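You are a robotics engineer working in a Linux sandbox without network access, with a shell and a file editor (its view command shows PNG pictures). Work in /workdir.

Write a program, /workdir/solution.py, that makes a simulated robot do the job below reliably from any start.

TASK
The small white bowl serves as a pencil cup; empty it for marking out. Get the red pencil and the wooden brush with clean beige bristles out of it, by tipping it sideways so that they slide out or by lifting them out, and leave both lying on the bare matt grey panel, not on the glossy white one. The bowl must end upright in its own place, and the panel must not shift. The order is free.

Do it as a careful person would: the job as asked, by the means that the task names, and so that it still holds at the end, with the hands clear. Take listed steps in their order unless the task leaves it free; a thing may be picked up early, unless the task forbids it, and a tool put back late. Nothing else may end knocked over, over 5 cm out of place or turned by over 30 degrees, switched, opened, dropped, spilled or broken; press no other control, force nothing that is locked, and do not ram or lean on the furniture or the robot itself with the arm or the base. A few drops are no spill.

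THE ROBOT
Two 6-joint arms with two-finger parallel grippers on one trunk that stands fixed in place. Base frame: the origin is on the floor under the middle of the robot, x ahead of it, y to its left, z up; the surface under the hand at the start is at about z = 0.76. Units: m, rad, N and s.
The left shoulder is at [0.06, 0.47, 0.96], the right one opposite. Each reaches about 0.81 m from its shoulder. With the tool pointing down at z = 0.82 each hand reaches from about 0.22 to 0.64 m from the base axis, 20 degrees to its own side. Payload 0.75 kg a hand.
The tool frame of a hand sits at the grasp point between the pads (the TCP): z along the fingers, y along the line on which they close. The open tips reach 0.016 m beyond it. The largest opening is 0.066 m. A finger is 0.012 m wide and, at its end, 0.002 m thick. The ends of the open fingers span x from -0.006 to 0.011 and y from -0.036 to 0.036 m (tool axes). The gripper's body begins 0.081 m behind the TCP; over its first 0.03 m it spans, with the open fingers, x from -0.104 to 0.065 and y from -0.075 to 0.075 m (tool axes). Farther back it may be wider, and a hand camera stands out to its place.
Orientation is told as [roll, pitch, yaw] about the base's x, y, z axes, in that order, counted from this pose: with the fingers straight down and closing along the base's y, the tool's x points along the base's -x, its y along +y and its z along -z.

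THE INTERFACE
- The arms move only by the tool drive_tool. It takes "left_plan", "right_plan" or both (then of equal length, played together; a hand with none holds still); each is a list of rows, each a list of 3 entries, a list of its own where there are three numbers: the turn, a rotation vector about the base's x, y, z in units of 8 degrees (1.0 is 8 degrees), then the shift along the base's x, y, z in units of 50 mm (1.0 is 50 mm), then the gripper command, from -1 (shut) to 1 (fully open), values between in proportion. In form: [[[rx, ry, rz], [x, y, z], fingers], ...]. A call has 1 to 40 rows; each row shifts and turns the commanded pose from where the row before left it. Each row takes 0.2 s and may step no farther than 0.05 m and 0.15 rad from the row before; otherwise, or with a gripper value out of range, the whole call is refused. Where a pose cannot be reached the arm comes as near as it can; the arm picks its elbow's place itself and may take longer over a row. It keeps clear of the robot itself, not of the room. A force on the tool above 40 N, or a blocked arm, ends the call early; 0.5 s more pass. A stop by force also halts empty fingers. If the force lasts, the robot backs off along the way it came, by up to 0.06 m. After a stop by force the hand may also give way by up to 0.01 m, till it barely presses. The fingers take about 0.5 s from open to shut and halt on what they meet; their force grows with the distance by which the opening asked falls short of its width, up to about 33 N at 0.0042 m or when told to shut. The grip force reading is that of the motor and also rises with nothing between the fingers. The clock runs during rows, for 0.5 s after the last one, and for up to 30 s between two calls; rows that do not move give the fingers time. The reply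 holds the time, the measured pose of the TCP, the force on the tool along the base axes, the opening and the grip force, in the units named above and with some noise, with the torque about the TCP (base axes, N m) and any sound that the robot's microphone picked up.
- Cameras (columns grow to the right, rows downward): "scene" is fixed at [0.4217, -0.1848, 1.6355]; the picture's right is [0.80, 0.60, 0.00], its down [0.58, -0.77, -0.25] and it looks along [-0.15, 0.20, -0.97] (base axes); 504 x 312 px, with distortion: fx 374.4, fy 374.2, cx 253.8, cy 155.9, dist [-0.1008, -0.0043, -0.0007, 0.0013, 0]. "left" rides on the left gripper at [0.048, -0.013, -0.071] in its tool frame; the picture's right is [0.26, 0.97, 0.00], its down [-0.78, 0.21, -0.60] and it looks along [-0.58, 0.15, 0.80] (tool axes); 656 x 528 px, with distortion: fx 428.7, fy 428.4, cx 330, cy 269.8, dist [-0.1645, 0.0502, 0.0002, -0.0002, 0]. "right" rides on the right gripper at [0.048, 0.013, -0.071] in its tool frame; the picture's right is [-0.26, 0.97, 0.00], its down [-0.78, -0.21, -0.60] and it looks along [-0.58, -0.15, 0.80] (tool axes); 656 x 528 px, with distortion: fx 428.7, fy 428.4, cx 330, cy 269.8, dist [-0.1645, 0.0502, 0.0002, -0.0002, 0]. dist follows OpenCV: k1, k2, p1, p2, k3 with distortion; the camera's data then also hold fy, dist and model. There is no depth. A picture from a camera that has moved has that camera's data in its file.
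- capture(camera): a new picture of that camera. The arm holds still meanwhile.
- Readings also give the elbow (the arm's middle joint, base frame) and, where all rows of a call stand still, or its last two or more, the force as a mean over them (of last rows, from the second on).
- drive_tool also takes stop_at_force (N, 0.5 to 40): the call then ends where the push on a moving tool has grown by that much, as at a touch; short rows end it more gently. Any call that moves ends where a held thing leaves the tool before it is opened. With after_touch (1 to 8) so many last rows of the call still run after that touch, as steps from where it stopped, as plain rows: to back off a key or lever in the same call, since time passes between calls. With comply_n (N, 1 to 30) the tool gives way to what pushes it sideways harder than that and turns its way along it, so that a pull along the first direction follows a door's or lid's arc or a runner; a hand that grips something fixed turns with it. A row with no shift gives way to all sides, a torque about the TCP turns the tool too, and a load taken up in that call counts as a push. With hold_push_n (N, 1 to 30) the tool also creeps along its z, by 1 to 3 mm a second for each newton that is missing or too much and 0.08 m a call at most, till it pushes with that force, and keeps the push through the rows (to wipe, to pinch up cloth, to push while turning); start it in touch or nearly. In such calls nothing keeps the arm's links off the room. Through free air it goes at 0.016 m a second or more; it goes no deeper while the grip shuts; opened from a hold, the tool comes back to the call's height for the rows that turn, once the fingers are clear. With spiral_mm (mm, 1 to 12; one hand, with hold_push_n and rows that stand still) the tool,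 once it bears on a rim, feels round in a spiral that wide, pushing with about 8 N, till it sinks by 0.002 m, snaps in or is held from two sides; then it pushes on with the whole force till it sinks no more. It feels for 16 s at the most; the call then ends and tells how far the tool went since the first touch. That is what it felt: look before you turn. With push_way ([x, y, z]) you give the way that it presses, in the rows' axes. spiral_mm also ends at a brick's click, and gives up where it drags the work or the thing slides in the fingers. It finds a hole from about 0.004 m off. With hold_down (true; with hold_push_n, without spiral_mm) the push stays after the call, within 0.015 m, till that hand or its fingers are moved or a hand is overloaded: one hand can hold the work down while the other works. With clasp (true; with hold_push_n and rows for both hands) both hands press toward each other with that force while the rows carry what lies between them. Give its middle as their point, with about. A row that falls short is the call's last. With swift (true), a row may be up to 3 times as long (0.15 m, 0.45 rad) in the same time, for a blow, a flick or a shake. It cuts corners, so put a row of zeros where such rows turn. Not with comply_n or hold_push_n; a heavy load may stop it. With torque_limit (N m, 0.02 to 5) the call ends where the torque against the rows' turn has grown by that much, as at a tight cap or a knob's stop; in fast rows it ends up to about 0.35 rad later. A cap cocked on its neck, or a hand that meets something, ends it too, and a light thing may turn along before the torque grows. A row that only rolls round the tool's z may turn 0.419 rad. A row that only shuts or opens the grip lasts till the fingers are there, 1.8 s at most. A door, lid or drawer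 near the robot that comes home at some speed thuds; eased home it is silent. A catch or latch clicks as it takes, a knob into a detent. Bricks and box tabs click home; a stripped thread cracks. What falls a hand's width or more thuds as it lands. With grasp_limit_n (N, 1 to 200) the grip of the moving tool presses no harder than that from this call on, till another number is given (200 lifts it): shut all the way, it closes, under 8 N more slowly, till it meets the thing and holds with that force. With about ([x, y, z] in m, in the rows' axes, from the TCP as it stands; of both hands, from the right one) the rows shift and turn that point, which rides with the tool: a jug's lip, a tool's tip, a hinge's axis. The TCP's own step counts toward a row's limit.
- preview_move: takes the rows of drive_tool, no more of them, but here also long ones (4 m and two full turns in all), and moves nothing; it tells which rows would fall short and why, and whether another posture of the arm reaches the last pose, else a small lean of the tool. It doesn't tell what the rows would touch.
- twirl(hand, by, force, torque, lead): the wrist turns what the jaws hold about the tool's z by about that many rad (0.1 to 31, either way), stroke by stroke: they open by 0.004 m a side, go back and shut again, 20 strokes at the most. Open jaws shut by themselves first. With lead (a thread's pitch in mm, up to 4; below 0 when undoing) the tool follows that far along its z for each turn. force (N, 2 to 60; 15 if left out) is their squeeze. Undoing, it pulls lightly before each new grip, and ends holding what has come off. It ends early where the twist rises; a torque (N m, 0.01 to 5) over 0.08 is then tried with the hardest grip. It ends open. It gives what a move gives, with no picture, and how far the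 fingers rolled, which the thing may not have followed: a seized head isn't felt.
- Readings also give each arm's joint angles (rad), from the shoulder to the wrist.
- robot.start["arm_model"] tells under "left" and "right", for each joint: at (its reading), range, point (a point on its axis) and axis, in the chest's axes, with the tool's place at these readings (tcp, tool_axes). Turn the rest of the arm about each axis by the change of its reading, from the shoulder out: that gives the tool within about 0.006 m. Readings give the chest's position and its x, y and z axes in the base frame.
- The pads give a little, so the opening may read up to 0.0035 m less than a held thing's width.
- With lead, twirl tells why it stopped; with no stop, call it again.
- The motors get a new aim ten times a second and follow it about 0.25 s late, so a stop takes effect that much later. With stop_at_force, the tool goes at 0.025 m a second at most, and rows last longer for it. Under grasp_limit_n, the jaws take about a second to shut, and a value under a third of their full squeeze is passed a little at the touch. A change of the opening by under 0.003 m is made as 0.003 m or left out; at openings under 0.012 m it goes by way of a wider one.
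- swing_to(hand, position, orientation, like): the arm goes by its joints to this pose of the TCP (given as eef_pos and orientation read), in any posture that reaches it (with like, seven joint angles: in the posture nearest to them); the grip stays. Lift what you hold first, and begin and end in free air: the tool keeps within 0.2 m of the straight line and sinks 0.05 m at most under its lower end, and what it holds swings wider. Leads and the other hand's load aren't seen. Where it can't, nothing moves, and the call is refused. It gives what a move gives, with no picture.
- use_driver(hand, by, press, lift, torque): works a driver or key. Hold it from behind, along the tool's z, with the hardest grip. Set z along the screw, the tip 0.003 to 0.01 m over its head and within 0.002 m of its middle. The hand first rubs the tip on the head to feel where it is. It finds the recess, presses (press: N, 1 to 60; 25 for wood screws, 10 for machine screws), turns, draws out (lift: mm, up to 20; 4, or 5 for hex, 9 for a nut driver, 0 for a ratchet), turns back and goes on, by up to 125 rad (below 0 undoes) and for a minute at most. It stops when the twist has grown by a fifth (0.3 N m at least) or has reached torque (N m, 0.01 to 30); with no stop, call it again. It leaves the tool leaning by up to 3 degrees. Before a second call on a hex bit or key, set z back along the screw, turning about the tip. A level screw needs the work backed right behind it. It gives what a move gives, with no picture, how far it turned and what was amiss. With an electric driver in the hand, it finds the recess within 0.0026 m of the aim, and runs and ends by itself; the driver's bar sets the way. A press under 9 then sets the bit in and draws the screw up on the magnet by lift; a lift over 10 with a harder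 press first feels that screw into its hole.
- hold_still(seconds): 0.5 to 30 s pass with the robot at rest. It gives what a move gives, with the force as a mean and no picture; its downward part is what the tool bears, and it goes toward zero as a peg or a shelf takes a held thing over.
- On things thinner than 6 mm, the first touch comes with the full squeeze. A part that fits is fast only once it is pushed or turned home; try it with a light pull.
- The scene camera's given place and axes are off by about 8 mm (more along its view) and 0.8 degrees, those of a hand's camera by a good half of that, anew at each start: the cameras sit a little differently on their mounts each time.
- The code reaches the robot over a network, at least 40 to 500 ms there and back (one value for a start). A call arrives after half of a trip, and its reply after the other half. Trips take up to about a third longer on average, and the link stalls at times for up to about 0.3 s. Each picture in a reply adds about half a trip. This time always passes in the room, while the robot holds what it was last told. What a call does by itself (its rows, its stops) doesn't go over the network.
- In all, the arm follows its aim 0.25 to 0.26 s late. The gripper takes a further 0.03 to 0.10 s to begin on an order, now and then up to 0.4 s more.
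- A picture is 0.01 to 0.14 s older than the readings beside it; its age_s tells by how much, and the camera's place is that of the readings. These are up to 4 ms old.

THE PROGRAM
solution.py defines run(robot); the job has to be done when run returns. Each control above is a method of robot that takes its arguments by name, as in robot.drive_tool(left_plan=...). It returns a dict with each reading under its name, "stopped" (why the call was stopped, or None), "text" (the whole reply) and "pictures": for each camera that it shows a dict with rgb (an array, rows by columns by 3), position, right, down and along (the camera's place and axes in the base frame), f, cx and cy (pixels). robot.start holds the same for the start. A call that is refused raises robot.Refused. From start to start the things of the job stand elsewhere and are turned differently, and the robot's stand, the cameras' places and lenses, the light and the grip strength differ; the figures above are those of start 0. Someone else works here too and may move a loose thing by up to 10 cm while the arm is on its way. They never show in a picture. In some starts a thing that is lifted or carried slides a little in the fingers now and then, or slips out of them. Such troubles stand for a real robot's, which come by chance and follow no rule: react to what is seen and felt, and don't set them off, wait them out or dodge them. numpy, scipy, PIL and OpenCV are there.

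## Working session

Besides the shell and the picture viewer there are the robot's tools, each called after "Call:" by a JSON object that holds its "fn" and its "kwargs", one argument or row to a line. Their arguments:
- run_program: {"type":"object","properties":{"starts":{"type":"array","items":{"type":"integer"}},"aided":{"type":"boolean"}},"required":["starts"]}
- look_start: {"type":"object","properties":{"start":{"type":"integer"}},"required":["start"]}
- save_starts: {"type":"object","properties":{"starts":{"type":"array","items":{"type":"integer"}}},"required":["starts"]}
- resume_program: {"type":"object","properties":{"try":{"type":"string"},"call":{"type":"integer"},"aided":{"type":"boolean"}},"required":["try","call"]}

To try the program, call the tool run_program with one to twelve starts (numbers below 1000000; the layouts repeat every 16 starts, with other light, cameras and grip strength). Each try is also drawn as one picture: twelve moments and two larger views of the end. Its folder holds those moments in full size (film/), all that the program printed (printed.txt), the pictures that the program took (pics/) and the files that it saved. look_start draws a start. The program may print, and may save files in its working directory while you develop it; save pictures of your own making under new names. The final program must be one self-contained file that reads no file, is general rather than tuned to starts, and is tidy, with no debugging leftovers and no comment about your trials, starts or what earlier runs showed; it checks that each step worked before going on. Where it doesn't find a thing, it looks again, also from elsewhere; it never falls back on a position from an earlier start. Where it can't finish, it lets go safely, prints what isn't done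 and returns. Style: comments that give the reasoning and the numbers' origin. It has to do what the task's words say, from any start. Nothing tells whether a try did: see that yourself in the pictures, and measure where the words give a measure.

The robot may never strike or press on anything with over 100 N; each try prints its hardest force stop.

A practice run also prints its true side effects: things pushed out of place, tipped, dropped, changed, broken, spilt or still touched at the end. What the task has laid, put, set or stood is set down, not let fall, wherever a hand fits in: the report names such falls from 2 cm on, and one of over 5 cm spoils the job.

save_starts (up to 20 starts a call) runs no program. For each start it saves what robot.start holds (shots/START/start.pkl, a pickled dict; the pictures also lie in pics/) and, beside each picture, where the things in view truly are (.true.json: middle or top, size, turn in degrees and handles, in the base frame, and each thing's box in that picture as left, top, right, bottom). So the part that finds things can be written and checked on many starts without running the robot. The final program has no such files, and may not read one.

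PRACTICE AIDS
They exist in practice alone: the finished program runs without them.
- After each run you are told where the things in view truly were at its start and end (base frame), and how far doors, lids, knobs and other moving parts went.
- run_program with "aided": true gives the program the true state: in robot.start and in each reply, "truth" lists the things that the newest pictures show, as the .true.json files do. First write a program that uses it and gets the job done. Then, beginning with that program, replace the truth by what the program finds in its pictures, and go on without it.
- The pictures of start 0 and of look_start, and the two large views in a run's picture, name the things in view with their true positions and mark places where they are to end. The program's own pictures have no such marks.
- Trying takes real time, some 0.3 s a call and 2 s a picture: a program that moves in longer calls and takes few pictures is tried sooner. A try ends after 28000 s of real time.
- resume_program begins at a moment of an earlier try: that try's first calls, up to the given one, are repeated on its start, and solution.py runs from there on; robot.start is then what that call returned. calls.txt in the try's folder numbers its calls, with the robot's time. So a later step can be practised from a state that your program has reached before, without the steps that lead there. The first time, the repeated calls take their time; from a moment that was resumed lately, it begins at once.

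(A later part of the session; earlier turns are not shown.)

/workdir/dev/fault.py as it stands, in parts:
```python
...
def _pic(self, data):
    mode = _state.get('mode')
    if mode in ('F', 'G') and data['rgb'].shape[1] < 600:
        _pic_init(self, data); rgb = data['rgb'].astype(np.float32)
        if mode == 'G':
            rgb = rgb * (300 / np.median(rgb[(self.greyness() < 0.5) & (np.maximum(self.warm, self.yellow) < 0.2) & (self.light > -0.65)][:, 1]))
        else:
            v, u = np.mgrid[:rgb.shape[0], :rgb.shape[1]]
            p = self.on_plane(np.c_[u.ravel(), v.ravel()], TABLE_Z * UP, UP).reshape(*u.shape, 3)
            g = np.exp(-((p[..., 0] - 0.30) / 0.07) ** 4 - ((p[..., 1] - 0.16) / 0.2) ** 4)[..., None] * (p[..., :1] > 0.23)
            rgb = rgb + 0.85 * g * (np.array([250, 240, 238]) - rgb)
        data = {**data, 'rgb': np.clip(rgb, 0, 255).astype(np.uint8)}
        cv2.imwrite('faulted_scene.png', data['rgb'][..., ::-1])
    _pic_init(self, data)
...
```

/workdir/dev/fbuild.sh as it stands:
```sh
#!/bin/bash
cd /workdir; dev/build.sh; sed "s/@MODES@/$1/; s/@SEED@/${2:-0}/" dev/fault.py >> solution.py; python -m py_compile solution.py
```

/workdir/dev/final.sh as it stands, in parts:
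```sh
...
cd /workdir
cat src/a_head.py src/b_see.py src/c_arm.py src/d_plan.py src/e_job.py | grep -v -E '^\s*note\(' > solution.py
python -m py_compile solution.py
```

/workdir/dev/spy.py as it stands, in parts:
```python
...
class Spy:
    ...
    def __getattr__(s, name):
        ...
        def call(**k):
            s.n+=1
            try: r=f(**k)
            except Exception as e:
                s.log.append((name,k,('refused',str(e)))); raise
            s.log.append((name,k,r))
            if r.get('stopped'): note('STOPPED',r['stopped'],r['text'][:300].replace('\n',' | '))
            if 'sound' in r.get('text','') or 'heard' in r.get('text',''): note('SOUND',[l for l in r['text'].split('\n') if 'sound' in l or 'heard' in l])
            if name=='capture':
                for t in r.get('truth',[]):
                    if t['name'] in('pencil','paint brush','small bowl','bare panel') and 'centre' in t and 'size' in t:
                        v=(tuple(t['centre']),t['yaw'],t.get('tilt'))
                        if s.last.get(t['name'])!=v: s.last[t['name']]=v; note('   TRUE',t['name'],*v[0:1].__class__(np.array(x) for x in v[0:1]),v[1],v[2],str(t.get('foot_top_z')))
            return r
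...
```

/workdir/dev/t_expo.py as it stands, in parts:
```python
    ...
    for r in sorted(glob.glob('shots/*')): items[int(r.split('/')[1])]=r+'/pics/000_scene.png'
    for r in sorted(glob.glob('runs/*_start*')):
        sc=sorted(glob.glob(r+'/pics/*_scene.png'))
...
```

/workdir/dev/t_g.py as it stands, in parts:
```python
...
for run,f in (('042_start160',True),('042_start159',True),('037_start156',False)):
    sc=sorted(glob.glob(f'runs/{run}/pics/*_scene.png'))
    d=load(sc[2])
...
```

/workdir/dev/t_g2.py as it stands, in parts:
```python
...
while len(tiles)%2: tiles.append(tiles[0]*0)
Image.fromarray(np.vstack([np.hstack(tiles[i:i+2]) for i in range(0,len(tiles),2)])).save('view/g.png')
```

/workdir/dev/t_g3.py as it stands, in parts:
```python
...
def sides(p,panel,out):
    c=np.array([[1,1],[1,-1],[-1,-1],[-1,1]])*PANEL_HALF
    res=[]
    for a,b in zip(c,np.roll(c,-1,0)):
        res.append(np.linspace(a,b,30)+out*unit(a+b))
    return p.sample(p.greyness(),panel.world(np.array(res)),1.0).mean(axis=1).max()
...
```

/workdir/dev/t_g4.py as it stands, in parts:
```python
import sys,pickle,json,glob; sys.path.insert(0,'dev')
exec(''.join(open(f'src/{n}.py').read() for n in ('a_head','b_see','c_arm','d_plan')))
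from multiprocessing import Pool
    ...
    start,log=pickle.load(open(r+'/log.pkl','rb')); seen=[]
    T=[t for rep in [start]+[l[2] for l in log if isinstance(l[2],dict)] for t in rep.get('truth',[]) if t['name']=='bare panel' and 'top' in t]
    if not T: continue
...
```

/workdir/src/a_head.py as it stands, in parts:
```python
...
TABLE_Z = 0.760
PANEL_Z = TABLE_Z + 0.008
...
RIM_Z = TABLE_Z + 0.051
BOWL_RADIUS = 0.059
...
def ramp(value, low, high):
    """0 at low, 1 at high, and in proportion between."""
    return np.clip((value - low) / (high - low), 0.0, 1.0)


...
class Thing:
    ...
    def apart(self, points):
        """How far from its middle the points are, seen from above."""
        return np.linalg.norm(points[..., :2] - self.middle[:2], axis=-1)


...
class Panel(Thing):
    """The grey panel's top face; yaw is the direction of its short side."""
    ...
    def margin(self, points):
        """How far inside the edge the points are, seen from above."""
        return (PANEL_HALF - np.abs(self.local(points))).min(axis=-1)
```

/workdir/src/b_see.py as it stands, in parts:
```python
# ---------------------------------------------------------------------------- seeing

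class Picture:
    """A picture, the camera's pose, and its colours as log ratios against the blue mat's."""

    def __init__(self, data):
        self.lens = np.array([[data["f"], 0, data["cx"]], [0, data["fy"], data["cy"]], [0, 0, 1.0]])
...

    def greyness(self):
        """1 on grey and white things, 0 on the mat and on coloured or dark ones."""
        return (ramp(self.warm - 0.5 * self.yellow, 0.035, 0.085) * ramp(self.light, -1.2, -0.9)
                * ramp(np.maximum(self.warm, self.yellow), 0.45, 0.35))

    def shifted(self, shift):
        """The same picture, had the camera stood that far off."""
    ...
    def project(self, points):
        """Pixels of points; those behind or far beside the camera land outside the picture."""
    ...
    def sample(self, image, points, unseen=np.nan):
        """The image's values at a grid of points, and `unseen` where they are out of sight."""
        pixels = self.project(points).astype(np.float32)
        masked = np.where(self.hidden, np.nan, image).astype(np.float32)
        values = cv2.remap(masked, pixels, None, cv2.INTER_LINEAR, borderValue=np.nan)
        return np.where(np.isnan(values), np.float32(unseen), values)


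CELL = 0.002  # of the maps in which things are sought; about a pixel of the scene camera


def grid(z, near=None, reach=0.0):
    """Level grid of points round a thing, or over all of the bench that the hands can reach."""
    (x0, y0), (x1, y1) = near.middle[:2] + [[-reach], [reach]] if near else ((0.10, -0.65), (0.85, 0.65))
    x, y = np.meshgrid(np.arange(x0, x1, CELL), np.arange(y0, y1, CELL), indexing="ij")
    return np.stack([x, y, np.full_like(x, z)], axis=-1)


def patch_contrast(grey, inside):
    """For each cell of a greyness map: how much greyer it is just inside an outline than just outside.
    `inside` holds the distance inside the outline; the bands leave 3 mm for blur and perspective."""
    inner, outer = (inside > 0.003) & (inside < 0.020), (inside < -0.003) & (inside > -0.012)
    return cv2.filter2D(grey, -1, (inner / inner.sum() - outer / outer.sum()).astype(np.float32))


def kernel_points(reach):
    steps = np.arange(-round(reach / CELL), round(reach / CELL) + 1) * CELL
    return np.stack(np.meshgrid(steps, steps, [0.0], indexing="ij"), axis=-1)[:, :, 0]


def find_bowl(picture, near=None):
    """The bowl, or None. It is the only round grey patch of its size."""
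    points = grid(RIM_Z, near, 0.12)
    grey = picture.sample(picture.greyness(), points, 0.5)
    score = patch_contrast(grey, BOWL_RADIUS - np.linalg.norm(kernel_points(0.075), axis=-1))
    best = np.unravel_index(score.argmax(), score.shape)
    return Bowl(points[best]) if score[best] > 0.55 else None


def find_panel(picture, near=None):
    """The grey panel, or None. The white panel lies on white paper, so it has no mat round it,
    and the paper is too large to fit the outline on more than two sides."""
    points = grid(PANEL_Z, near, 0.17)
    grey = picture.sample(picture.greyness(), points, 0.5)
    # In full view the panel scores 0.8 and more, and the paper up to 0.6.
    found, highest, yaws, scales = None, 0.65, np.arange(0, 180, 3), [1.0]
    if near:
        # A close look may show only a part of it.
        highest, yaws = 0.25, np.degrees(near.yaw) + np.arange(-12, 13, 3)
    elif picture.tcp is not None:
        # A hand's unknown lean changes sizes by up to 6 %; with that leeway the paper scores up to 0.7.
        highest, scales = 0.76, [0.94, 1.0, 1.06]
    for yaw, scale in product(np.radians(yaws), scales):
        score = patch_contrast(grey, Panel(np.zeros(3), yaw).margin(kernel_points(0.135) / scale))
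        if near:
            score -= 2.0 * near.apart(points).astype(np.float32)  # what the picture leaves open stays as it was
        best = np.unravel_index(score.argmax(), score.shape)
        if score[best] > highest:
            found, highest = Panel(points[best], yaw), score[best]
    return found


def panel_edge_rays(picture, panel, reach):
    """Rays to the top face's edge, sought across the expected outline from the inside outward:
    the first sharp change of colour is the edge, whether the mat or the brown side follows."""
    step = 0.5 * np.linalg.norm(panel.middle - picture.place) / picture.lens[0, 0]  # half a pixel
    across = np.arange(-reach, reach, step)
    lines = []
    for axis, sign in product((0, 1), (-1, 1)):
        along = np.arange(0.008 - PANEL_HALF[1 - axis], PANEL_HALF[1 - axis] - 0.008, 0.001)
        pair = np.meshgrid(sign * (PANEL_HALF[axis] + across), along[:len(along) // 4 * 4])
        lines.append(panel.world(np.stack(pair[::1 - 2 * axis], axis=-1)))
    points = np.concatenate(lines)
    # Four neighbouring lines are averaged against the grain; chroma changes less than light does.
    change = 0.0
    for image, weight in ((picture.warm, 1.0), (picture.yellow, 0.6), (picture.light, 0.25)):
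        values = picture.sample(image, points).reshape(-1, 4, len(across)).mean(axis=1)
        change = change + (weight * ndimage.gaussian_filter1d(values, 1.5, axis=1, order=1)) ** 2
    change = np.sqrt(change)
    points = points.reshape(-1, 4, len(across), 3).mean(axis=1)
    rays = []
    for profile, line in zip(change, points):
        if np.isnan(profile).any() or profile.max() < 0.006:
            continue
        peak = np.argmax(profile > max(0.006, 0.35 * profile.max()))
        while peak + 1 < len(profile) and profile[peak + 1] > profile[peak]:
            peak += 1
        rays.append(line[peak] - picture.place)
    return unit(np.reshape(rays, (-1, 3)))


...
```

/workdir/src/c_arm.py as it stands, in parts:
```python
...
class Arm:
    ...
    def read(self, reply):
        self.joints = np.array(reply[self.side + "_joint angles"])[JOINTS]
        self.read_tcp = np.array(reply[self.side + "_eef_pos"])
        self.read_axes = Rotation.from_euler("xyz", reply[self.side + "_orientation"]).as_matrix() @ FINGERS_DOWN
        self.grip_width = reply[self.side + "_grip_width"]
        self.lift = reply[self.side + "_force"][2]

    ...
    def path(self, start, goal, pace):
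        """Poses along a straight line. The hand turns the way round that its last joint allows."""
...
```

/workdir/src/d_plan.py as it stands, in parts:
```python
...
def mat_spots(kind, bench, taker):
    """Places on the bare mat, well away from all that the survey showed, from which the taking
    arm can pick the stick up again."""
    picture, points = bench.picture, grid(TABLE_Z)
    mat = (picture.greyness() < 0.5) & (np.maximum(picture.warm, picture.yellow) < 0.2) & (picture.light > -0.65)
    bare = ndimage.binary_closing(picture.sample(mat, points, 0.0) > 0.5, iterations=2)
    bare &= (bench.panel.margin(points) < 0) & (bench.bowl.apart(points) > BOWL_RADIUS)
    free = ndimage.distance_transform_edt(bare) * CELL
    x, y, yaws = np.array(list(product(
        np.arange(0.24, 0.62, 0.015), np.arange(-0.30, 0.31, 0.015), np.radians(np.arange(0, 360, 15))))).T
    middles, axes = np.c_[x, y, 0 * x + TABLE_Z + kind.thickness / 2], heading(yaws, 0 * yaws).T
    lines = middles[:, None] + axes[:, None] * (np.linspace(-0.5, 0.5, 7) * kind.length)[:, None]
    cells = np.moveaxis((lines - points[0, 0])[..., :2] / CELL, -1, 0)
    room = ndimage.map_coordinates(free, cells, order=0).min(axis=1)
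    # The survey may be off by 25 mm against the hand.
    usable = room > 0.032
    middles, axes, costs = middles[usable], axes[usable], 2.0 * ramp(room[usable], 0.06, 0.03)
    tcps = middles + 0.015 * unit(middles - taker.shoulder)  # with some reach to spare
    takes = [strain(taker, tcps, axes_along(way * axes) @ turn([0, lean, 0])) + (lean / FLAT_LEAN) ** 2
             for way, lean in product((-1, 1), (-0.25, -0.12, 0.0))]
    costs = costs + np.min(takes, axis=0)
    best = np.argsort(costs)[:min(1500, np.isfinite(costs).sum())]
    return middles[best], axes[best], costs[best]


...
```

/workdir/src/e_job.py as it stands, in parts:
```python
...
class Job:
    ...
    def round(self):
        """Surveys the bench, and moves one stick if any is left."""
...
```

View /workdir/view/e45.png

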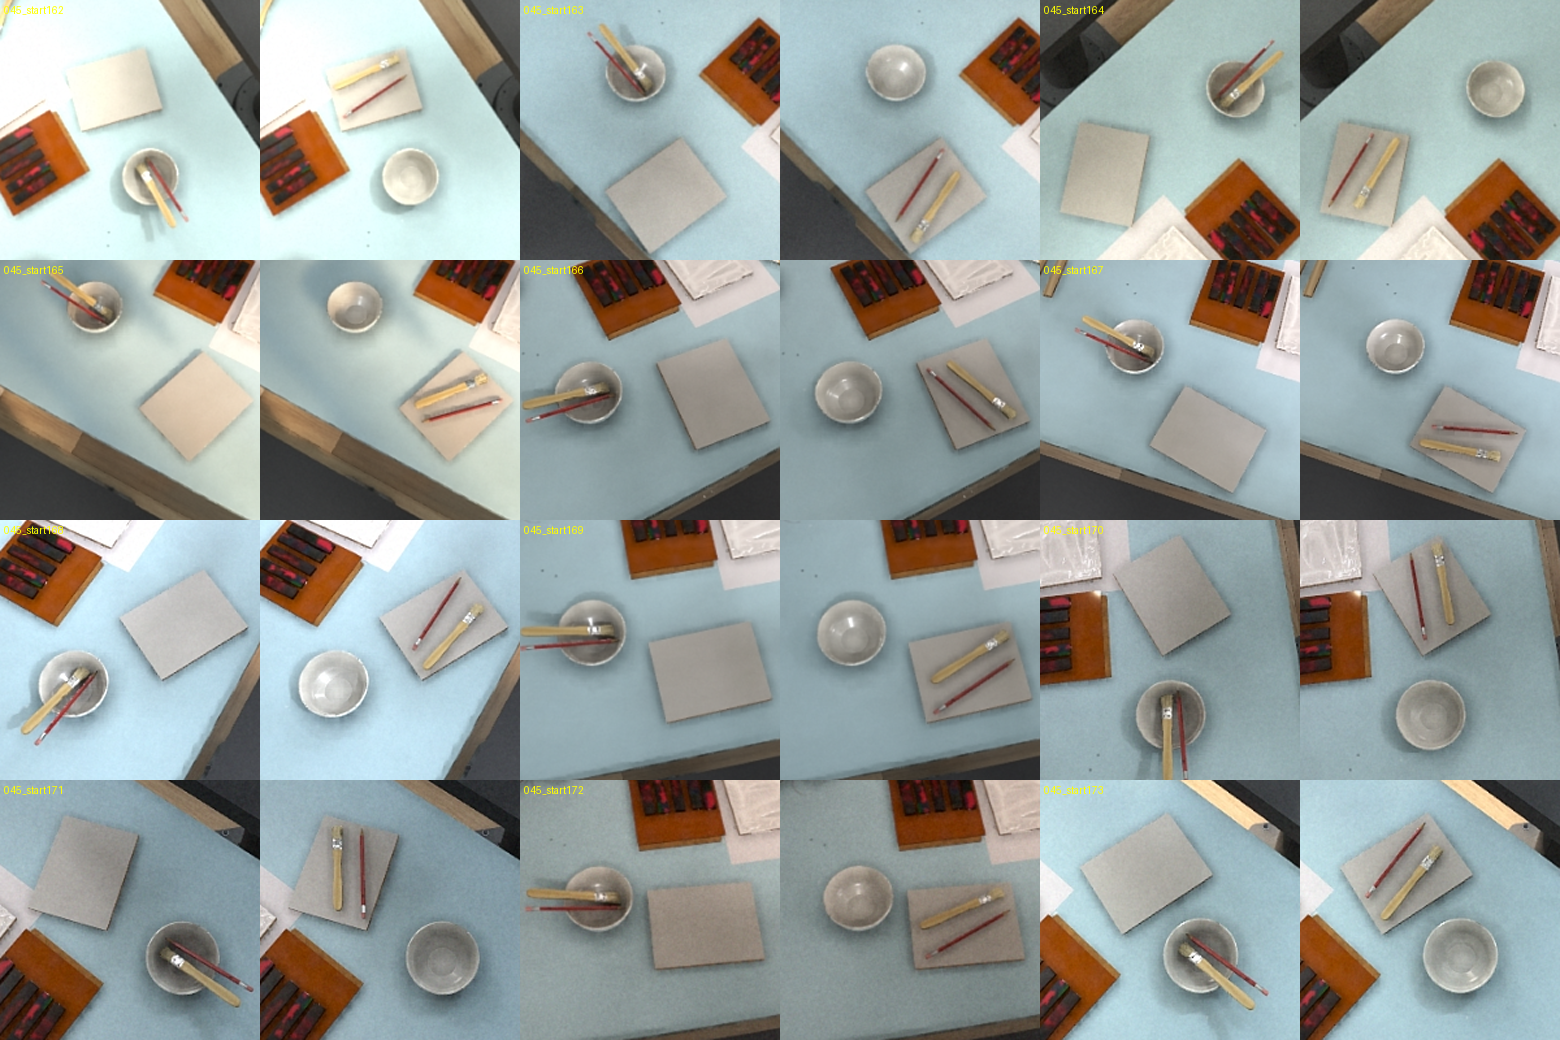

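```bash
cd /workdir && cat > dev/t_g5.py <<'EOF'
import sys,pickle,json,glob; sys.path.insert(0,'dev')
exec(''.join(open(f'src/{n}.py').read() for n in ('a_head','b_see','c_arm','d_plan')))
from PIL import Image, ImageDraw
def load(p):
    d=json.load(open(p[:-4]+'.json')); d['rgb']=np.array(Image.open(p).convert('RGB')); return d
def best(p):
    points=grid(PANEL_Z); grey=p.sample(p.greyness(),points,0.5); b=(0,None,None)
    for yaw,s in product(np.radians(np.arange(0,180,3)),(0.94,1,1.06)):
        sc=patch_contrast(grey,Panel(np.zeros(3),yaw).margin(kernel_points(0.135)/s))
        i=np.unravel_index(sc.argmax(),sc.shape)
        if sc[i]>b[0]: b=(sc[i],points[i],yaw)
    return b
tiles=[]
for f in sys.argv[1:]:
    d=load(f); p=Picture(d); s=best(p); print(f,round(float(s[0]),2),s[1],np.degrees(s[2]))
    v=p.warm-0.5*p.yellow
    vv=cv2.applyColorMap((ramp(v,-0.05,0.25)*255).astype(np.uint8),cv2.COLORMAP_TURBO)[...,::-1]
    g=np.repeat((p.greyness()*255).astype(np.uint8)[...,None],3,-1); g[p.hidden]=(0,0,160)
    t=np.hstack([d['rgb'],vv,g]); tiles.append(cv2.resize(t,(1200,int(t.shape[0]*1200/t.shape[1])),interpolation=cv2.INTER_AREA))
Image.fromarray(np.vstack(tiles)).save('view/g.png')
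EOF
ls runs/045_start165/pics/*.png | head -16 | xargs -n1 basename | paste -s; P=runs/045_start165/pics; python dev/t_g5.py $(ls $P/*scene.png | sed -n 2p) $(ls $P/*right.png | sed -n '2,4p')
```

```text
000_left.png	000_right.png	000_scene.png	006_scene.png	008_left.png	011_left.png	014_left.png	016_left.png	020_left.png	022_left.png	027_right.png	030_right.png	035_left.png	037_left.png	039_left.png	044_left.png
runs/045_start165/pics/006_scene.png 0.67 [ 0.76  -0.206  0.768] 0.0
runs/045_start165/pics/027_right.png 0.86 [ 0.44  -0.12   0.768] 69.0
runs/045_start165/pics/030_right.png 0.87 [ 0.43  -0.126  0.768] 69.0
runs/045_start165/pics/080_right.png 0.84 [ 0.432 -0.124  0.768] 69.0
```

View /workdir/view/g.png

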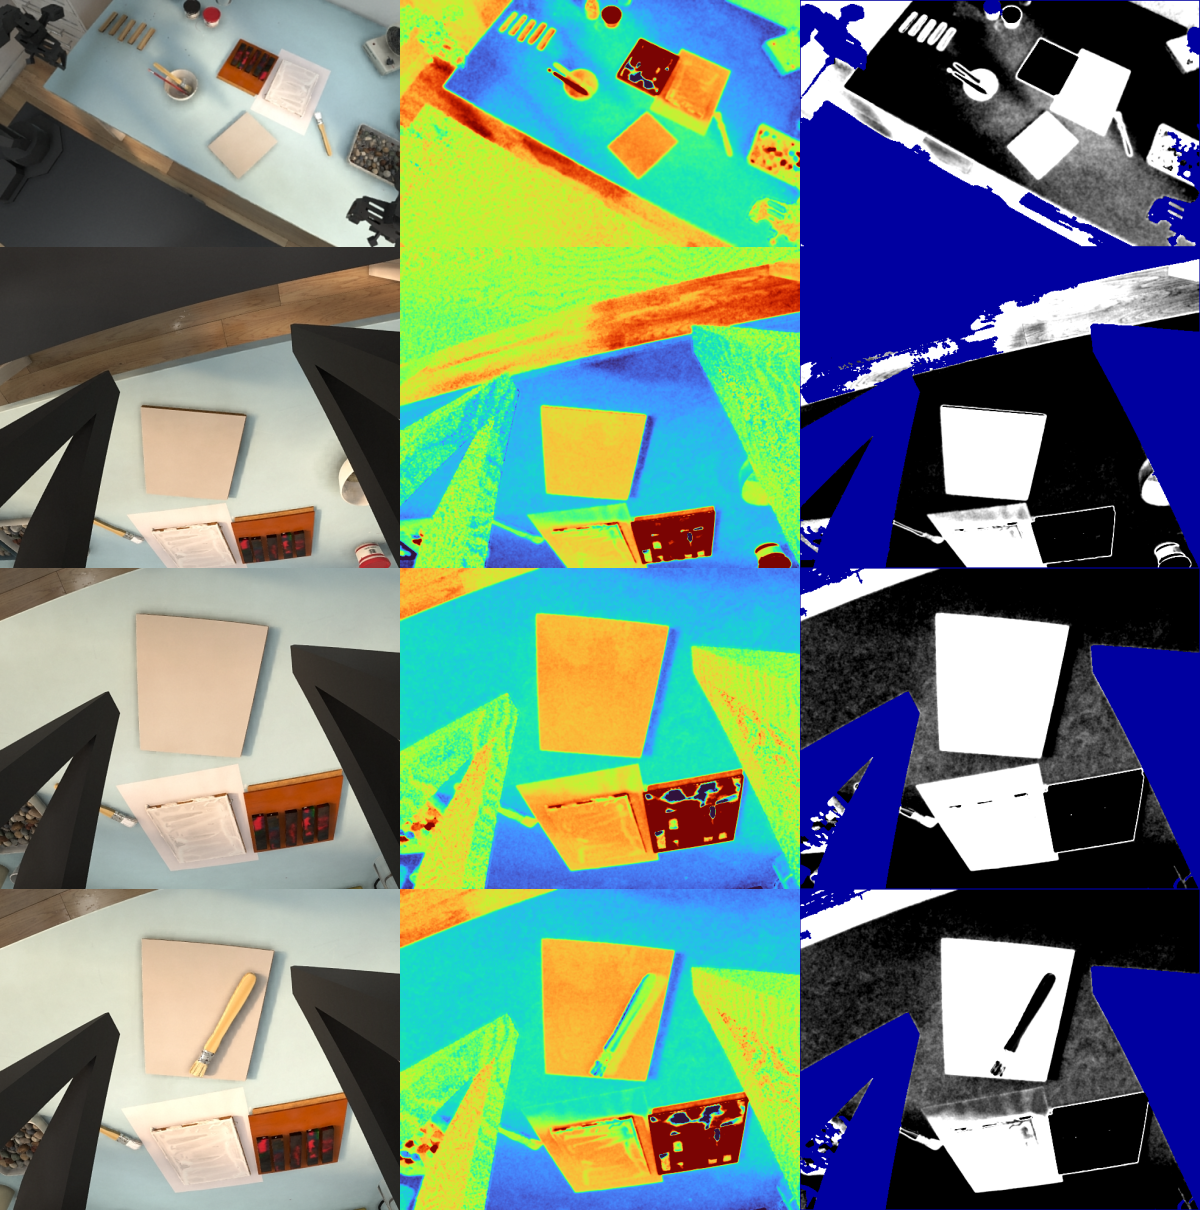

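```bash
cd /workdir && cat > dev/t_hat.py <<'EOF'
import sys,pickle,json,glob,re,os; sys.path.insert(0,'dev')
exec(''.join(open(f'src/{n}.py').read() for n in ('a_head','b_see')))
from PIL import Image
from multiprocessing import Pool
cv2.setNumThreads(1)
def load(p):
    d=json.load(open(p[:-4]+'.json')); d['rgb']=np.array(Image.open(p).convert('RGB')); return d
LAY={}
for r in glob.glob('shots/*/pics/*scene.true.json'):
    J=json.load(open(r)); J=J if isinstance(J,list) else J.get('things',J.get('truth'))
    n=int(r.split('/')[1])%16
    for t in J:
        if t['name']=='bare panel' and 'top' in t: LAY.setdefault(n,{})['p']=np.array(t['top'])
        if t['name']=='small bowl': LAY.setdefault(n,{})['b']=np.array(t['centre'])
K=[Panel(np.zeros(3),yaw).margin(kernel_points(0.135)) for yaw in np.radians(np.arange(0,180,3))]
KB=BOWL_RADIUS-np.linalg.norm(kernel_points(0.075),axis=-1)
def greymap(p,points,mode):
    if mode=='base': return p.sample(p.greyness(),points,0.5)
    size,cap=mode
    v=p.sample(p.warm-0.5*p.yellow,points,0.0)
    sm=np.clip(cv2.blur(v,(5,5)),0,cap)
    k=cv2.getStructuringElement(cv2.MORPH_ELLIPSE,(size,size))
    bg=cv2.morphologyEx(sm,cv2.MORPH_OPEN,k,borderType=cv2.BORDER_CONSTANT,borderValue=0)
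    rest=p.sample(ramp(p.light,-1.2,-0.9)*ramp(np.maximum(p.warm,p.yellow),0.45,0.35),points)
    return np.nan_to_num(ramp(v-bg,0.035,0.085)*rest,nan=0.5).astype(np.float32)
MODES=['base',(91,0.06),(91,1.0)]
def one(a):
    n,f=a; p=Picture(load(f)); out=[]
    for mode in MODES:
        pts=grid(PANEL_Z); g=greymap(p,pts,mode)
        sc=np.max([patch_contrast(g,k) for k in K],axis=0); near=np.linalg.norm(pts[...,:2]-LAY[n%16]['p'][:2],axis=-1)
        pts=grid(RIM_Z); g=greymap(p,pts,mode); sb=patch_contrast(g,KB); nb=np.linalg.norm(pts[...,:2]-LAY[n%16]['b'][:2],axis=-1)
        out.append([sc[near<0.04].max(),sc[near>0.12].max(),sb[nb<0.04].max(),sb[nb>0.1].max()])
    return n,f,np.array(out)
runs={}
for r in sorted(glob.glob('runs/*_start*')):
    sc=sorted(glob.glob(r+'/pics/*_scene.png'))
    if len(sc)>=3 and int(r[5:8])>=12: runs[int(r.split('start')[1])]=sc
jobs=[(n,f) for n,sc in runs.items() for f in (sc[1],sc[-1])]
print(len(jobs))
with Pool() as P: R=P.map(one,jobs,4)
pickle.dump(R,open('/tmp/hat.pkl','wb'))
A=np.array([r[2] for r in R])
for i,m in enumerate(MODES):
    print(m); print(np.round(np.percentile(A[:,i],[0,1,2,5,25,50,75,95,99,100],axis=0).T,2))
for n,f,o in R:
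    if o[:,0].min()<0.75 or o[:,2].min()<0.65 or o[:,1].max()>0.6: print(n,f[-30:],np.round(o,2).tolist())
EOF
time timeout 570 python dev/t_hat.py
```

```text
202
base
[[0.03 0.51 0.66 0.77 0.85 0.92 0.97 0.99 0.99 0.99]
 [0.31 0.34 0.36 0.39 0.48 0.51 0.53 0.6  0.71 0.73]
 [0.28 0.59 0.76 0.82 0.87 0.9  0.98 1.   1.   1.  ]
 [0.26 0.38 0.38 0.39 0.39 0.43 0.47 0.5  0.52 0.61]]
(91, 0.06)
[[0.03 0.73 0.83 0.84 0.89 0.96 0.99 1.   1.   1.  ]
 [0.33 0.36 0.37 0.38 0.46 0.51 0.55 0.6  0.72 0.74]
 [0.27 0.81 0.82 0.84 0.88 0.91 0.99 1.   1.   1.  ]
 [0.26 0.38 0.38 0.39 0.4  0.44 0.48 0.5  0.53 0.62]]
(91, 1.0)
[[0.03 0.74 0.83 0.86 0.93 0.97 0.99 1.   1.   1.  ]
 [0.3  0.32 0.32 0.33 0.38 0.42 0.49 0.59 0.72 0.74]
 [0.27 0.81 0.82 0.84 0.88 0.91 0.99 1.   1.   1.  ]
 [0.26 0.38 0.38 0.39 0.4  0.45 0.48 0.51 0.53 0.62]]
3 /015_start3/pics/006_scene.png [[0.7200000286102295, 0.5199999809265137, 0.8399999737739563, 0.4099999964237213], [0.8999999761581421, 0.6000000238418579, 0.8500000238418579, 0.4099999964237213], [0.8999999761581421, 0.3499999940395355, 0.8500000238418579, 0.4099999964237213]]
3 /015_start3/pics/107_scene.png [[0.699999988079071, 0.5199999809265137, 0.9700000286102295, 0.4099999964237213], [0.8799999952316284, 0.6000000238418579, 0.9800000190734863, 0.47999998927116394], [0.8799999952316284, 0.3199999928474426, 0.9800000190734863, 0.47999998927116394]]
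57 021_start57/pics/006_scene.png [[0.9900000095367432, 0.7099999785423279, 0.9100000262260437, 0.44999998807907104], [0.9900000095367432, 0.7200000286102295, 0.9100000262260437, 0.44999998807907104], [0.9900000095367432, 0.7200000286102295, 0.9100000262260437, 0.44999998807907104]]
57 021_start57/pics/078_scene.png [[0.9900000095367432, 0.7099999785423279, 1.0, 0.49000000953674316], [0.9900000095367432, 0.7200000286102295, 1.0, 0.49000000953674316], [0.9900000095367432, 0.7200000286102295, 1.0, 0.49000000953674316]]
20021 _start20021/pics/006_scene.png [[0.7799999713897705, 0.47999998927116394, 0.8600000143051147, 0.3799999952316284], [0.9399999976158142, 0.6000000238418579, 0.8799999952316284, 0.41999998688697815], [0.9399999976158142, 0.3799999952316284, 0.8799999952316284, 0.4099999964237213]]
20021 _start20021/pics/080_scene.png [[0.7799999713897705, 0.47999998927116394, 0.9700000286102295, 0.5099999904632568], [0.9300000071525574, 0.6100000143051147, 0.9800000190734863, 0.5], [0.9300000071525574, 0.3799999952316284, 0.9800000190734863, 0.5]]
72 030_start72/pics/080_scene.png [[0.7400000095367432, 0.5199999809265137, 0.949999988079071, 0.4300000071525574], [0.9599999785423279, 0.5099999904632568, 0.9599999785423279, 0.4699999988079071], [0.9599999785423279, 0.49000000953674316, 0.9599999785423279, 0.4699999988079071]]
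103 31_start103/pics/006_scene.png [[0.9800000190734863, 0.7300000190734863, 0.8500000238418579, 0.41999998688697815], [0.9900000095367432, 0.7400000095367432, 0.8600000143051147, 0.41999998688697815], [0.9900000095367432, 0.7400000095367432, 0.8600000143051147, 0.41999998688697815]]
103 31_start103/pics/080_scene.png [[0.9800000190734863, 0.7300000190734863, 0.9700000286102295, 0.5099999904632568], [0.9900000095367432, 0.7400000095367432, 0.9800000190734863, 0.5099999904632568], [0.9900000095367432, 0.7400000095367432, 0.9800000190734863, 0.5099999904632568]]
86 031_start86/pics/006_scene.png [[0.9700000286102295, 0.6399999856948853, 0.8600000143051147, 0.38999998569488525], [1.0, 0.6499999761581421, 0.8700000047683716, 0.38999998569488525], [1.0, 0.6499999761581421, 0.8700000047683716, 0.38999998569488525]]
86 031_start86/pics/113_scene.png [[0.9700000286102295, 0.6200000047683716, 0.9800000190734863, 0.41999998688697815], [0.9900000095367432, 0.6299999952316284, 0.9900000095367432, 0.41999998688697815], [0.9900000095367432, 0.6299999952316284, 0.9900000095367432, 0.41999998688697815]]
117 35_start117/pics/006_scene.png [[0.6600000262260437, 0.5099999904632568, 0.8799999952316284, 0.41999998688697815], [0.9800000190734863, 0.5600000023841858, 0.8999999761581421, 0.46000000834465027], [0.9800000190734863, 0.5600000023841858, 0.8999999761581421, 0.46000000834465027]]
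117 35_start117/pics/127_scene.png [[0.6700000166893005, 0.5299999713897705, 0.9700000286102295, 0.47999998927116394], [0.9599999785423279, 0.5600000023841858, 0.9900000095367432, 0.5199999809265137], [0.9599999785423279, 0.5600000023841858, 0.9900000095367432, 0.5199999809265137]]
127 34_start127/pics/006_scene.png [[0.8500000238418579, 0.6000000238418579, 0.8600000143051147, 0.44999998807907104], [0.8700000047683716, 0.5899999737739563, 0.8700000047683716, 0.46000000834465027], [0.9399999976158142, 0.3700000047683716, 0.8700000047683716, 0.46000000834465027]]
127 34_start127/pics/146_scene.png [[0.8399999737739563, 0.6000000238418579, 0.9800000190734863, 0.44999998807907104], [0.8600000143051147, 0.5899999737739563, 0.9900000095367432, 0.44999998807907104], [0.9399999976158142, 0.3700000047683716, 0.9900000095367432, 0.46000000834465027]]
156 44_start156/pics/006_scene.png [[0.029999999329447746, 0.33000001311302185, 0.3199999928474426, 0.25999999046325684], [0.029999999329447746, 0.36000001430511475, 0.3199999928474426, 0.25999999046325684], [0.029999999329447746, 0.36000001430511475, 0.3199999928474426, 0.25999999046325684]]
156 44_start156/pics/145_scene.png [[0.27000001072883606, 0.3100000023841858, 0.2800000011920929, 0.2800000011920929], [0.25999999046325684, 0.33000001311302185, 0.27000001072883606, 0.28999999165534973], [0.25999999046325684, 0.33000001311302185, 0.27000001072883606, 0.28999999165534973]]
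162 45_start162/pics/006_scene.png [[0.7799999713897705, 0.3700000047683716, 0.8799999952316284, 0.46000000834465027], [0.7300000190734863, 0.3799999952316284, 0.8899999856948853, 0.4699999988079071], [0.7300000190734863, 0.3799999952316284, 0.8899999856948853, 0.4699999988079071]]
165 45_start165/pics/006_scene.png [[0.5199999809265137, 0.47999998927116394, 0.5899999737739563, 0.4099999964237213], [0.9900000095367432, 0.5799999833106995, 0.8199999928474426, 0.4300000071525574], [0.9900000095367432, 0.49000000953674316, 0.8199999928474426, 0.4300000071525574]]
165 45_start165/pics/171_scene.png [[0.5099999904632568, 0.47999998927116394, 0.7300000190734863, 0.41999998688697815], [0.9800000190734863, 0.5799999833106995, 0.9800000190734863, 0.49000000953674316], [0.9800000190734863, 0.49000000953674316, 0.9800000190734863, 0.49000000953674316]]
169 45_start169/pics/006_scene.png [[0.9900000095367432, 0.5199999809265137, 0.8999999761581421, 0.46000000834465027], [1.0, 0.6100000143051147, 0.8999999761581421, 0.46000000834465027], [1.0, 0.4699999988079071, 0.8999999761581421, 0.46000000834465027]]
172 45_start172/pics/006_scene.png [[0.8799999952316284, 0.6100000143051147, 0.8199999928474426, 0.38999998569488525], [0.9100000262260437, 0.6100000143051147, 0.8299999833106995, 0.38999998569488525], [0.9100000262260437, 0.6100000143051147, 0.8299999833106995, 0.38999998569488525]]
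172 45_start172/pics/104_scene.png [[0.8600000143051147, 0.6100000143051147, 0.9300000071525574, 0.49000000953674316], [0.8899999856948853, 0.6200000047683716, 0.9399999976158142, 0.47999998927116394], [0.8899999856948853, 0.6200000047683716, 0.9399999976158142, 0.47999998927116394]]
real	5m2.307s
user	9m40.372s
sys	0m10.476s
```

```bash
cd /workdir && python - <<'EOF'
s=open('dev/t_hat.py').read()
s=s.replace("""    k=cv2.getStructuringElement(cv2.MORPH_ELLIPSE,(size,size))
    bg=cv2.morphologyEx(sm,cv2.MORPH_OPEN,k,borderType=cv2.BORDER_CONSTANT,borderValue=0)
""","""    bg=ndimage.grey_opening(sm,size=size,mode='constant')
""").replace("MODES=['base',(91,0.06),(91,1.0)]","MODES=[(85,0.06),(85,0.09)]")
s=s.replace("sb[nb>0.1].max()])","sb[nb>0.1].max(),*grid(PANEL_Z)[np.unravel_index((sc*(near>0.12)).argmax(),sc.shape)][:2]])")
s=s.replace("np.round(o,2).tolist()","np.round(o.astype(float),2).tolist()").replace("o[:,0].min()<0.75","o[:,0].min()<0.84").replace("o[:,1].max()>0.6","o[:,1].max()>0.62")
open('dev/t_hat2.py','w').write(s)
EOF
time timeout 570 python dev/t_hat2.py
```

```text
202
(85, 0.06)
[[ 0.04  0.73  0.81  0.84  0.88  0.95  0.99  1.    1.    1.  ]
 [ 0.33  0.36  0.37  0.39  0.48  0.53  0.6   0.64  0.72  0.74]
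 [ 0.27  0.81  0.82  0.84  0.88  0.91  0.99  1.    1.    1.  ]
 [ 0.26  0.38  0.38  0.39  0.4   0.44  0.48  0.51  0.53  0.62]
 [ 0.1   0.13  0.18  0.38  0.57  0.61  0.7   0.73  0.76  0.76]
 [-0.65 -0.65 -0.65 -0.59 -0.34 -0.28 -0.21  0.6   0.65  0.65]]
(85, 0.09)
[[ 0.04  0.72  0.82  0.84  0.89  0.96  0.99  1.    1.    1.  ]
 [ 0.32  0.33  0.33  0.35  0.4   0.45  0.52  0.6   0.72  0.74]
 [ 0.27  0.81  0.82  0.84  0.88  0.91  0.99  1.    1.    1.  ]
 [ 0.26  0.38  0.38  0.39  0.4   0.44  0.48  0.51  0.53  0.62]
 [ 0.1   0.1   0.1   0.13  0.55  0.58  0.63  0.85  0.85  0.85]
 [-0.65 -0.65 -0.65 -0.65 -0.35 -0.24  0.17  0.65  0.65  0.65]]
6 /027_start6/pics/006_scene.png [[1.0, 0.63, 0.87, 0.44, 0.72, -0.3], [1.0, 0.41, 0.87, 0.44, 0.37, 0.6]]
6 /027_start6/pics/088_scene.png [[0.99, 0.63, 0.99, 0.48, 0.72, -0.3], [0.99, 0.4, 0.99, 0.48, 0.85, 0.15]]
10 027_start10/pics/006_scene.png [[0.84, 0.49, 0.88, 0.49, 0.56, -0.32], [0.85, 0.48, 0.88, 0.49, 0.1, 0.17]]
10 027_start10/pics/123_scene.png [[0.83, 0.48, 0.99, 0.48, 0.56, -0.32], [0.85, 0.48, 0.99, 0.48, 0.1, 0.17]]
13 019_start13/pics/006_scene.png [[0.99, 0.63, 0.9, 0.4, 0.71, -0.34], [0.99, 0.42, 0.9, 0.39, 0.1, 0.21]]
13 019_start13/pics/110_scene.png [[0.99, 0.63, 1.0, 0.46, 0.71, -0.34], [0.99, 0.42, 1.0, 0.46, 0.1, 0.2]]
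2 /027_start2/pics/086_scene.png [[0.84, 0.54, 0.96, 0.5, 0.63, -0.37], [0.84, 0.54, 0.96, 0.5, 0.63, -0.37]]
3 /015_start3/pics/006_scene.png [[0.87, 0.67, 0.85, 0.41, 0.59, -0.33], [0.87, 0.46, 0.85, 0.41, 0.71, -0.3]]
3 /015_start3/pics/107_scene.png [[0.86, 0.66, 0.98, 0.46, 0.59, -0.33], [0.86, 0.45, 0.98, 0.46, 0.71, -0.3]]
57 021_start57/pics/006_scene.png [[1.0, 0.72, 0.91, 0.45, 0.36, 0.65], [1.0, 0.72, 0.91, 0.45, 0.36, 0.65]]
57 021_start57/pics/078_scene.png [[0.99, 0.72, 1.0, 0.49, 0.36, 0.65], [0.99, 0.72, 1.0, 0.49, 0.36, 0.65]]
58 021_start58/pics/082_scene.png [[0.83, 0.45, 0.95, 0.49, 0.1, -0.52], [0.82, 0.45, 0.95, 0.49, 0.1, -0.52]]
70 022_start70/pics/080_scene.png [[0.98, 0.64, 0.99, 0.48, 0.58, -0.28], [0.98, 0.58, 0.99, 0.48, 0.58, -0.65]]
77782 _start77782/pics/006_scene.png [[0.98, 0.62, 0.89, 0.39, 0.57, -0.29], [0.98, 0.63, 0.89, 0.39, 0.57, -0.29]]
77782 _start77782/pics/080_scene.png [[0.97, 0.63, 0.99, 0.48, 0.57, -0.29], [0.97, 0.62, 0.99, 0.48, 0.57, -0.29]]
999999 start999999/pics/148_scene.png [[0.83, 0.49, 1.0, 0.38, 0.64, -0.24], [0.84, 0.4, 1.0, 0.38, 0.64, -0.24]]
75 030_start75/pics/006_scene.png [[0.86, 0.63, 0.87, 0.4, 0.7, -0.34], [0.88, 0.41, 0.87, 0.41, 0.1, -0.2]]
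75 030_start75/pics/089_scene.png [[0.86, 0.64, 1.0, 0.41, 0.7, -0.34], [0.88, 0.41, 1.0, 0.41, 0.1, -0.2]]
79 030_start79/pics/006_scene.png [[0.81, 0.6, 0.88, 0.42, 0.7, -0.24], [0.82, 0.44, 0.88, 0.42, 0.56, -0.61]]
79 030_start79/pics/147_scene.png [[0.82, 0.62, 0.99, 0.41, 0.7, -0.25], [0.83, 0.43, 0.99, 0.41, 0.57, -0.61]]
103 31_start103/pics/006_scene.png [[0.99, 0.73, 0.86, 0.42, 0.56, -0.65], [0.99, 0.73, 0.86, 0.42, 0.56, -0.65]]
103 31_start103/pics/080_scene.png [[0.99, 0.74, 0.98, 0.52, 0.56, -0.65], [0.99, 0.74, 0.98, 0.52, 0.56, -0.65]]
86 031_start86/pics/006_scene.png [[0.99, 0.65, 0.87, 0.39, 0.38, 0.65], [0.99, 0.65, 0.87, 0.39, 0.38, 0.65]]
86 031_start86/pics/113_scene.png [[0.99, 0.64, 0.99, 0.42, 0.71, -0.28], [0.99, 0.63, 0.99, 0.42, 0.49, 0.65]]
90 031_start90/pics/079_scene.png [[0.86, 0.52, 1.0, 0.47, 0.57, -0.29], [0.84, 0.44, 1.0, 0.47, 0.55, -0.65]]
95 031_start95/pics/145_scene.png [[0.84, 0.46, 0.99, 0.38, 0.59, -0.25], [0.85, 0.33, 0.99, 0.39, 0.15, 0.24]]
143 35_start143/pics/215_scene.png [[0.85, 0.62, 1.0, 0.47, 0.71, -0.25], [0.87, 0.41, 1.0, 0.47, 0.57, -0.62]]
154 42_start154/pics/006_scene.png [[0.84, 0.43, 0.86, 0.42, 0.6, -0.28], [0.84, 0.43, 0.86, 0.42, 0.6, -0.28]]
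154 42_start154/pics/136_scene.png [[0.84, 0.43, 0.97, 0.49, 0.6, -0.28], [0.84, 0.43, 0.97, 0.49, 0.6, -0.28]]
156 44_start156/pics/006_scene.png [[0.04, 0.36, 0.32, 0.26, 0.13, -0.65], [0.04, 0.36, 0.32, 0.26, 0.13, -0.65]]
156 44_start156/pics/145_scene.png [[0.25, 0.33, 0.27, 0.29, 0.13, -0.65], [0.25, 0.33, 0.27, 0.29, 0.13, -0.65]]
162 45_start162/pics/006_scene.png [[0.73, 0.38, 0.89, 0.47, 0.18, -0.21], [0.72, 0.38, 0.89, 0.47, 0.18, -0.21]]
162 45_start162/pics/079_scene.png [[0.77, 0.38, 1.0, 0.48, 0.18, -0.21], [0.79, 0.38, 1.0, 0.5, 0.18, -0.21]]
163 45_start163/pics/131_scene.png [[0.95, 0.64, 0.99, 0.42, 0.72, -0.35], [0.95, 0.43, 0.99, 0.42, 0.3, 0.56]]
165 45_start165/pics/006_scene.png [[0.99, 0.64, 0.83, 0.42, 0.76, -0.2], [0.99, 0.57, 0.83, 0.42, 0.67, -0.2]]
165 45_start165/pics/171_scene.png [[0.98, 0.63, 0.98, 0.49, 0.76, -0.2], [0.98, 0.57, 0.98, 0.49, 0.67, -0.2]]
166 45_start166/pics/006_scene.png [[0.99, 0.64, 0.88, 0.43, 0.72, -0.31], [0.99, 0.56, 0.88, 0.43, 0.55, -0.65]]
166 45_start166/pics/078_scene.png [[0.99, 0.63, 0.99, 0.48, 0.72, -0.31], [0.99, 0.6, 0.99, 0.48, 0.56, -0.65]]
169 45_start169/pics/006_scene.png [[1.0, 0.65, 0.9, 0.46, 0.58, -0.25], [1.0, 0.47, 0.9, 0.46, 0.55, 0.65]]
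169 45_start169/pics/081_scene.png [[0.99, 0.64, 1.0, 0.49, 0.58, -0.25], [0.99, 0.49, 1.0, 0.49, 0.54, 0.65]]
170 45_start170/pics/006_scene.png [[0.84, 0.63, 0.89, 0.39, 0.71, -0.29], [0.82, 0.5, 0.89, 0.39, 0.7, -0.29]]
170 45_start170/pics/115_scene.png [[0.84, 0.63, 1.0, 0.48, 0.71, -0.29], [0.82, 0.5, 1.0, 0.48, 0.7, -0.29]]
real	2m41.900s
user	5m7.629s
sys	0m9.275s
```

```bash
cd /workdir && python - <<'EOF'
def sub(path, old, new):
    s=open(path).read()
    assert s.count(old)==1, (path, old, s.count(old))
    open(path,'w').write(s.replace(old,new))
sub('src/b_see.py','''    def greyness(self):
        """1 on grey and white things, 0 on the mat and on coloured or dark ones."""
        return (ramp(self.warm - 0.5 * self.yellow, 0.035, 0.085) * ramp(self.light, -1.2, -0.9)
                * ramp(np.maximum(self.warm, self.yellow), 0.45, 0.35))

''','''    def greyness(self, points):
        """For a grid of points: 1 on grey and white things, 0 on the mat and on coloured or dark ones,
        and 0.5 out of sight."""
        grey = self.sample(self.warm - 0.5 * self.yellow, points, 0.0)
        # Grey reads 0.12 and more. Sun on the mat reads up to 0.06, but in patches wider than the panel.
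        sun = ndimage.grey_opening(np.clip(cv2.blur(grey, (5, 5)), 0, 0.06), round(0.17 / CELL), mode="constant")
        pale = ramp(self.light, -1.2, -0.9) * ramp(np.maximum(self.warm, self.yellow), 0.45, 0.35)
        return np.nan_to_num(ramp(grey - sun, 0.035, 0.085) * self.sample(pale, points), nan=0.5)

''')
sub('src/b_see.py','''CELL = 0.002  # of the maps in which things are sought; about a pixel of the scene camera


''','')
sub('src/b_see.py','''# ---------------------------------------------------------------------------- seeing

''','''# ---------------------------------------------------------------------------- seeing

CELL = 0.002  # of the maps in which things are sought; about a pixel of the scene camera


''')
sub('src/b_see.py','''    grey = picture.sample(picture.greyness(), points, 0.5)
    score = patch_contrast(grey, BOWL_RADIUS - np.linalg.norm(kernel_points(0.075), axis=-1))
''','''    score = patch_contrast(picture.greyness(points), BOWL_RADIUS - np.linalg.norm(kernel_points(0.075), axis=-1))
''')
s=open('src/b_see.py').read()
a=s.index('def find_panel('); b=s.index('def panel_edge_rays')
s=s[:a]+'''def find_panel(picture, near=None):
    """The grey panel, or None. The white panel lies on white paper, so it has no mat round it,
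    and the paper is too large to fit the outline on all sides."""
    points = grid(PANEL_Z, near, 0.17)
    grey = picture.greyness(points)
    # In full view the panel scores 0.8 and more, and the paper about 0.6.
    found, highest, yaws, scales = None, 0.65, np.arange(0, 180, 3), [1.0]
    handicap = np.linalg.norm(points[..., :2], axis=-1) > 0.6  # nothing could be laid on it farther out
    if near:
        # A close look may show only a part of it; what that leaves open stays as it was.
        highest, yaws, handicap = 0.25, np.degrees(near.yaw) + np.arange(-12, 13, 3), 2.0 * near.apart(points)
    elif picture.tcp is not None:
        # A hand's unknown lean changes sizes by up to 6 %; with that leeway the paper scores up to 0.7.
        highest, scales = 0.76, [0.94, 1.0, 1.06]
    for yaw, scale in product(np.radians(yaws), scales):
        score = patch_contrast(grey, Panel(np.zeros(3), yaw).margin(kernel_points(0.135) / scale)) - handicap
        best = np.unravel_index(score.argmax(), score.shape)
        if score[best] > highest:
            found, highest = Panel(points[best], yaw), score[best]
    return found


'''+s[b:]
open('src/b_see.py','w').write(s)
sub('src/d_plan.py','''    mat = (picture.greyness() < 0.5) & (np.maximum(picture.warm, picture.yellow) < 0.2) & (picture.light > -0.65)
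    bare = ndimage.binary_closing(picture.sample(mat, points, 0.0) > 0.5, iterations=2)
''','''    plain = picture.sample((np.maximum(picture.warm, picture.yellow) < 0.2) & (picture.light > -0.65), points, 0.0)
    bare = ndimage.binary_closing((plain > 0.5) & (picture.greyness(points) < 0.5), iterations=2)
''')
sub('dev/fault.py','(self.greyness() < 0.5)','(self.warm - 0.5 * self.yellow < 0.06)')
EOF
grep -n "greyness" src/*.py; awk 'length>120' src/*.py
cat > dev/t_bare.py <<'EOF'
import sys,pickle,json,glob; sys.path.insert(0,'dev')
exec(''.join(open(f'src/{n}.py').read() for n in ('a_head','b_see','c_arm','d_plan')))
from PIL import Image, ImageDraw
def load(p):
    d=json.load(open(p[:-4]+'.json')); d['rgb']=np.array(Image.open(p).convert('RGB')); return d
tiles=[]
for r in sys.argv[1:]:
    d=load(sorted(glob.glob(f'runs/{r}/pics/*_scene.png'))[1]); p=Picture(d); points=grid(TABLE_Z)
    plain=p.sample((np.maximum(p.warm,p.yellow)<0.2)&(p.light>-0.65),points,0.0); g=p.greyness(points)
    bare=ndimage.binary_closing((plain>0.5)&(g<0.5),iterations=2)
    print(r,g.dtype,find_bowl(p),find_panel(p))
    rgb=cv2.remap(d['rgb'],p.project(points).astype(np.float32),None,cv2.INTER_LINEAR)
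    f=lambda m:np.repeat((m*255).astype(np.uint8)[...,None],3,-1)
    t=np.hstack([rgb[::-1,::-1],f(g)[::-1,::-1],f(bare)[::-1,::-1],f(plain)[::-1,::-1]]); tiles.append(cv2.resize(t,None,fx=.55,fy=.55,interpolation=cv2.INTER_AREA))
Image.fromarray(np.vstack(tiles)).save('view/g.png')
EOF
python dev/t_bare.py 045_start165 035_start117 015_start3 030_start72 045_start162 031_start103
```

```text
src/b_see.py:38:    def greyness(self, points):
src/b_see.py:90:    """For each cell of a greyness map: how much greyer it is just inside an outline than just outside.
src/b_see.py:104:    score = patch_contrast(picture.greyness(points), BOWL_RADIUS - np.linalg.norm(kernel_points(0.075), axis=-1))
src/b_see.py:113:    grey = picture.greyness(points)
src/d_plan.py:172:    bare = ndimage.binary_closing((plain > 0.5) & (picture.greyness(points) < 0.5), iterations=2)
045_start165 float32 Bowl(middle=array([0.498, 0.154, 0.811])) Panel(middle=array([ 0.42 , -0.13 ,  0.768]), yaw=np.float64(1.2042771838760873))
035_start117 float32 Bowl(middle=array([0.504, 0.162, 0.811])) Panel(middle=array([ 0.426, -0.124,  0.768]), yaw=np.float64(1.2566370614359172))
015_start3 float32 Bowl(middle=array([0.454, 0.022, 0.811])) Panel(middle=array([ 0.328, -0.186,  0.768]), yaw=np.float64(1.413716694115407))
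030_start72 float32 Bowl(middle=array([0.458, 0.106, 0.811])) Panel(middle=array([ 0.36 , -0.102,  0.768]), yaw=np.float64(2.670353755551324))
045_start162 float32 Bowl(middle=array([4.92000000e-01, 5.55111512e-16, 8.11000000e-01])) Panel(middle=array([ 0.456, -0.214,  0.768]), yaw=np.float64(1.2566370614359172))
031_start103 float32 Bowl(middle=array([0.454, 0.056, 0.811])) Panel(middle=array([ 0.326, -0.144,  0.768]), yaw=np.float64(2.9321531433504737))
```

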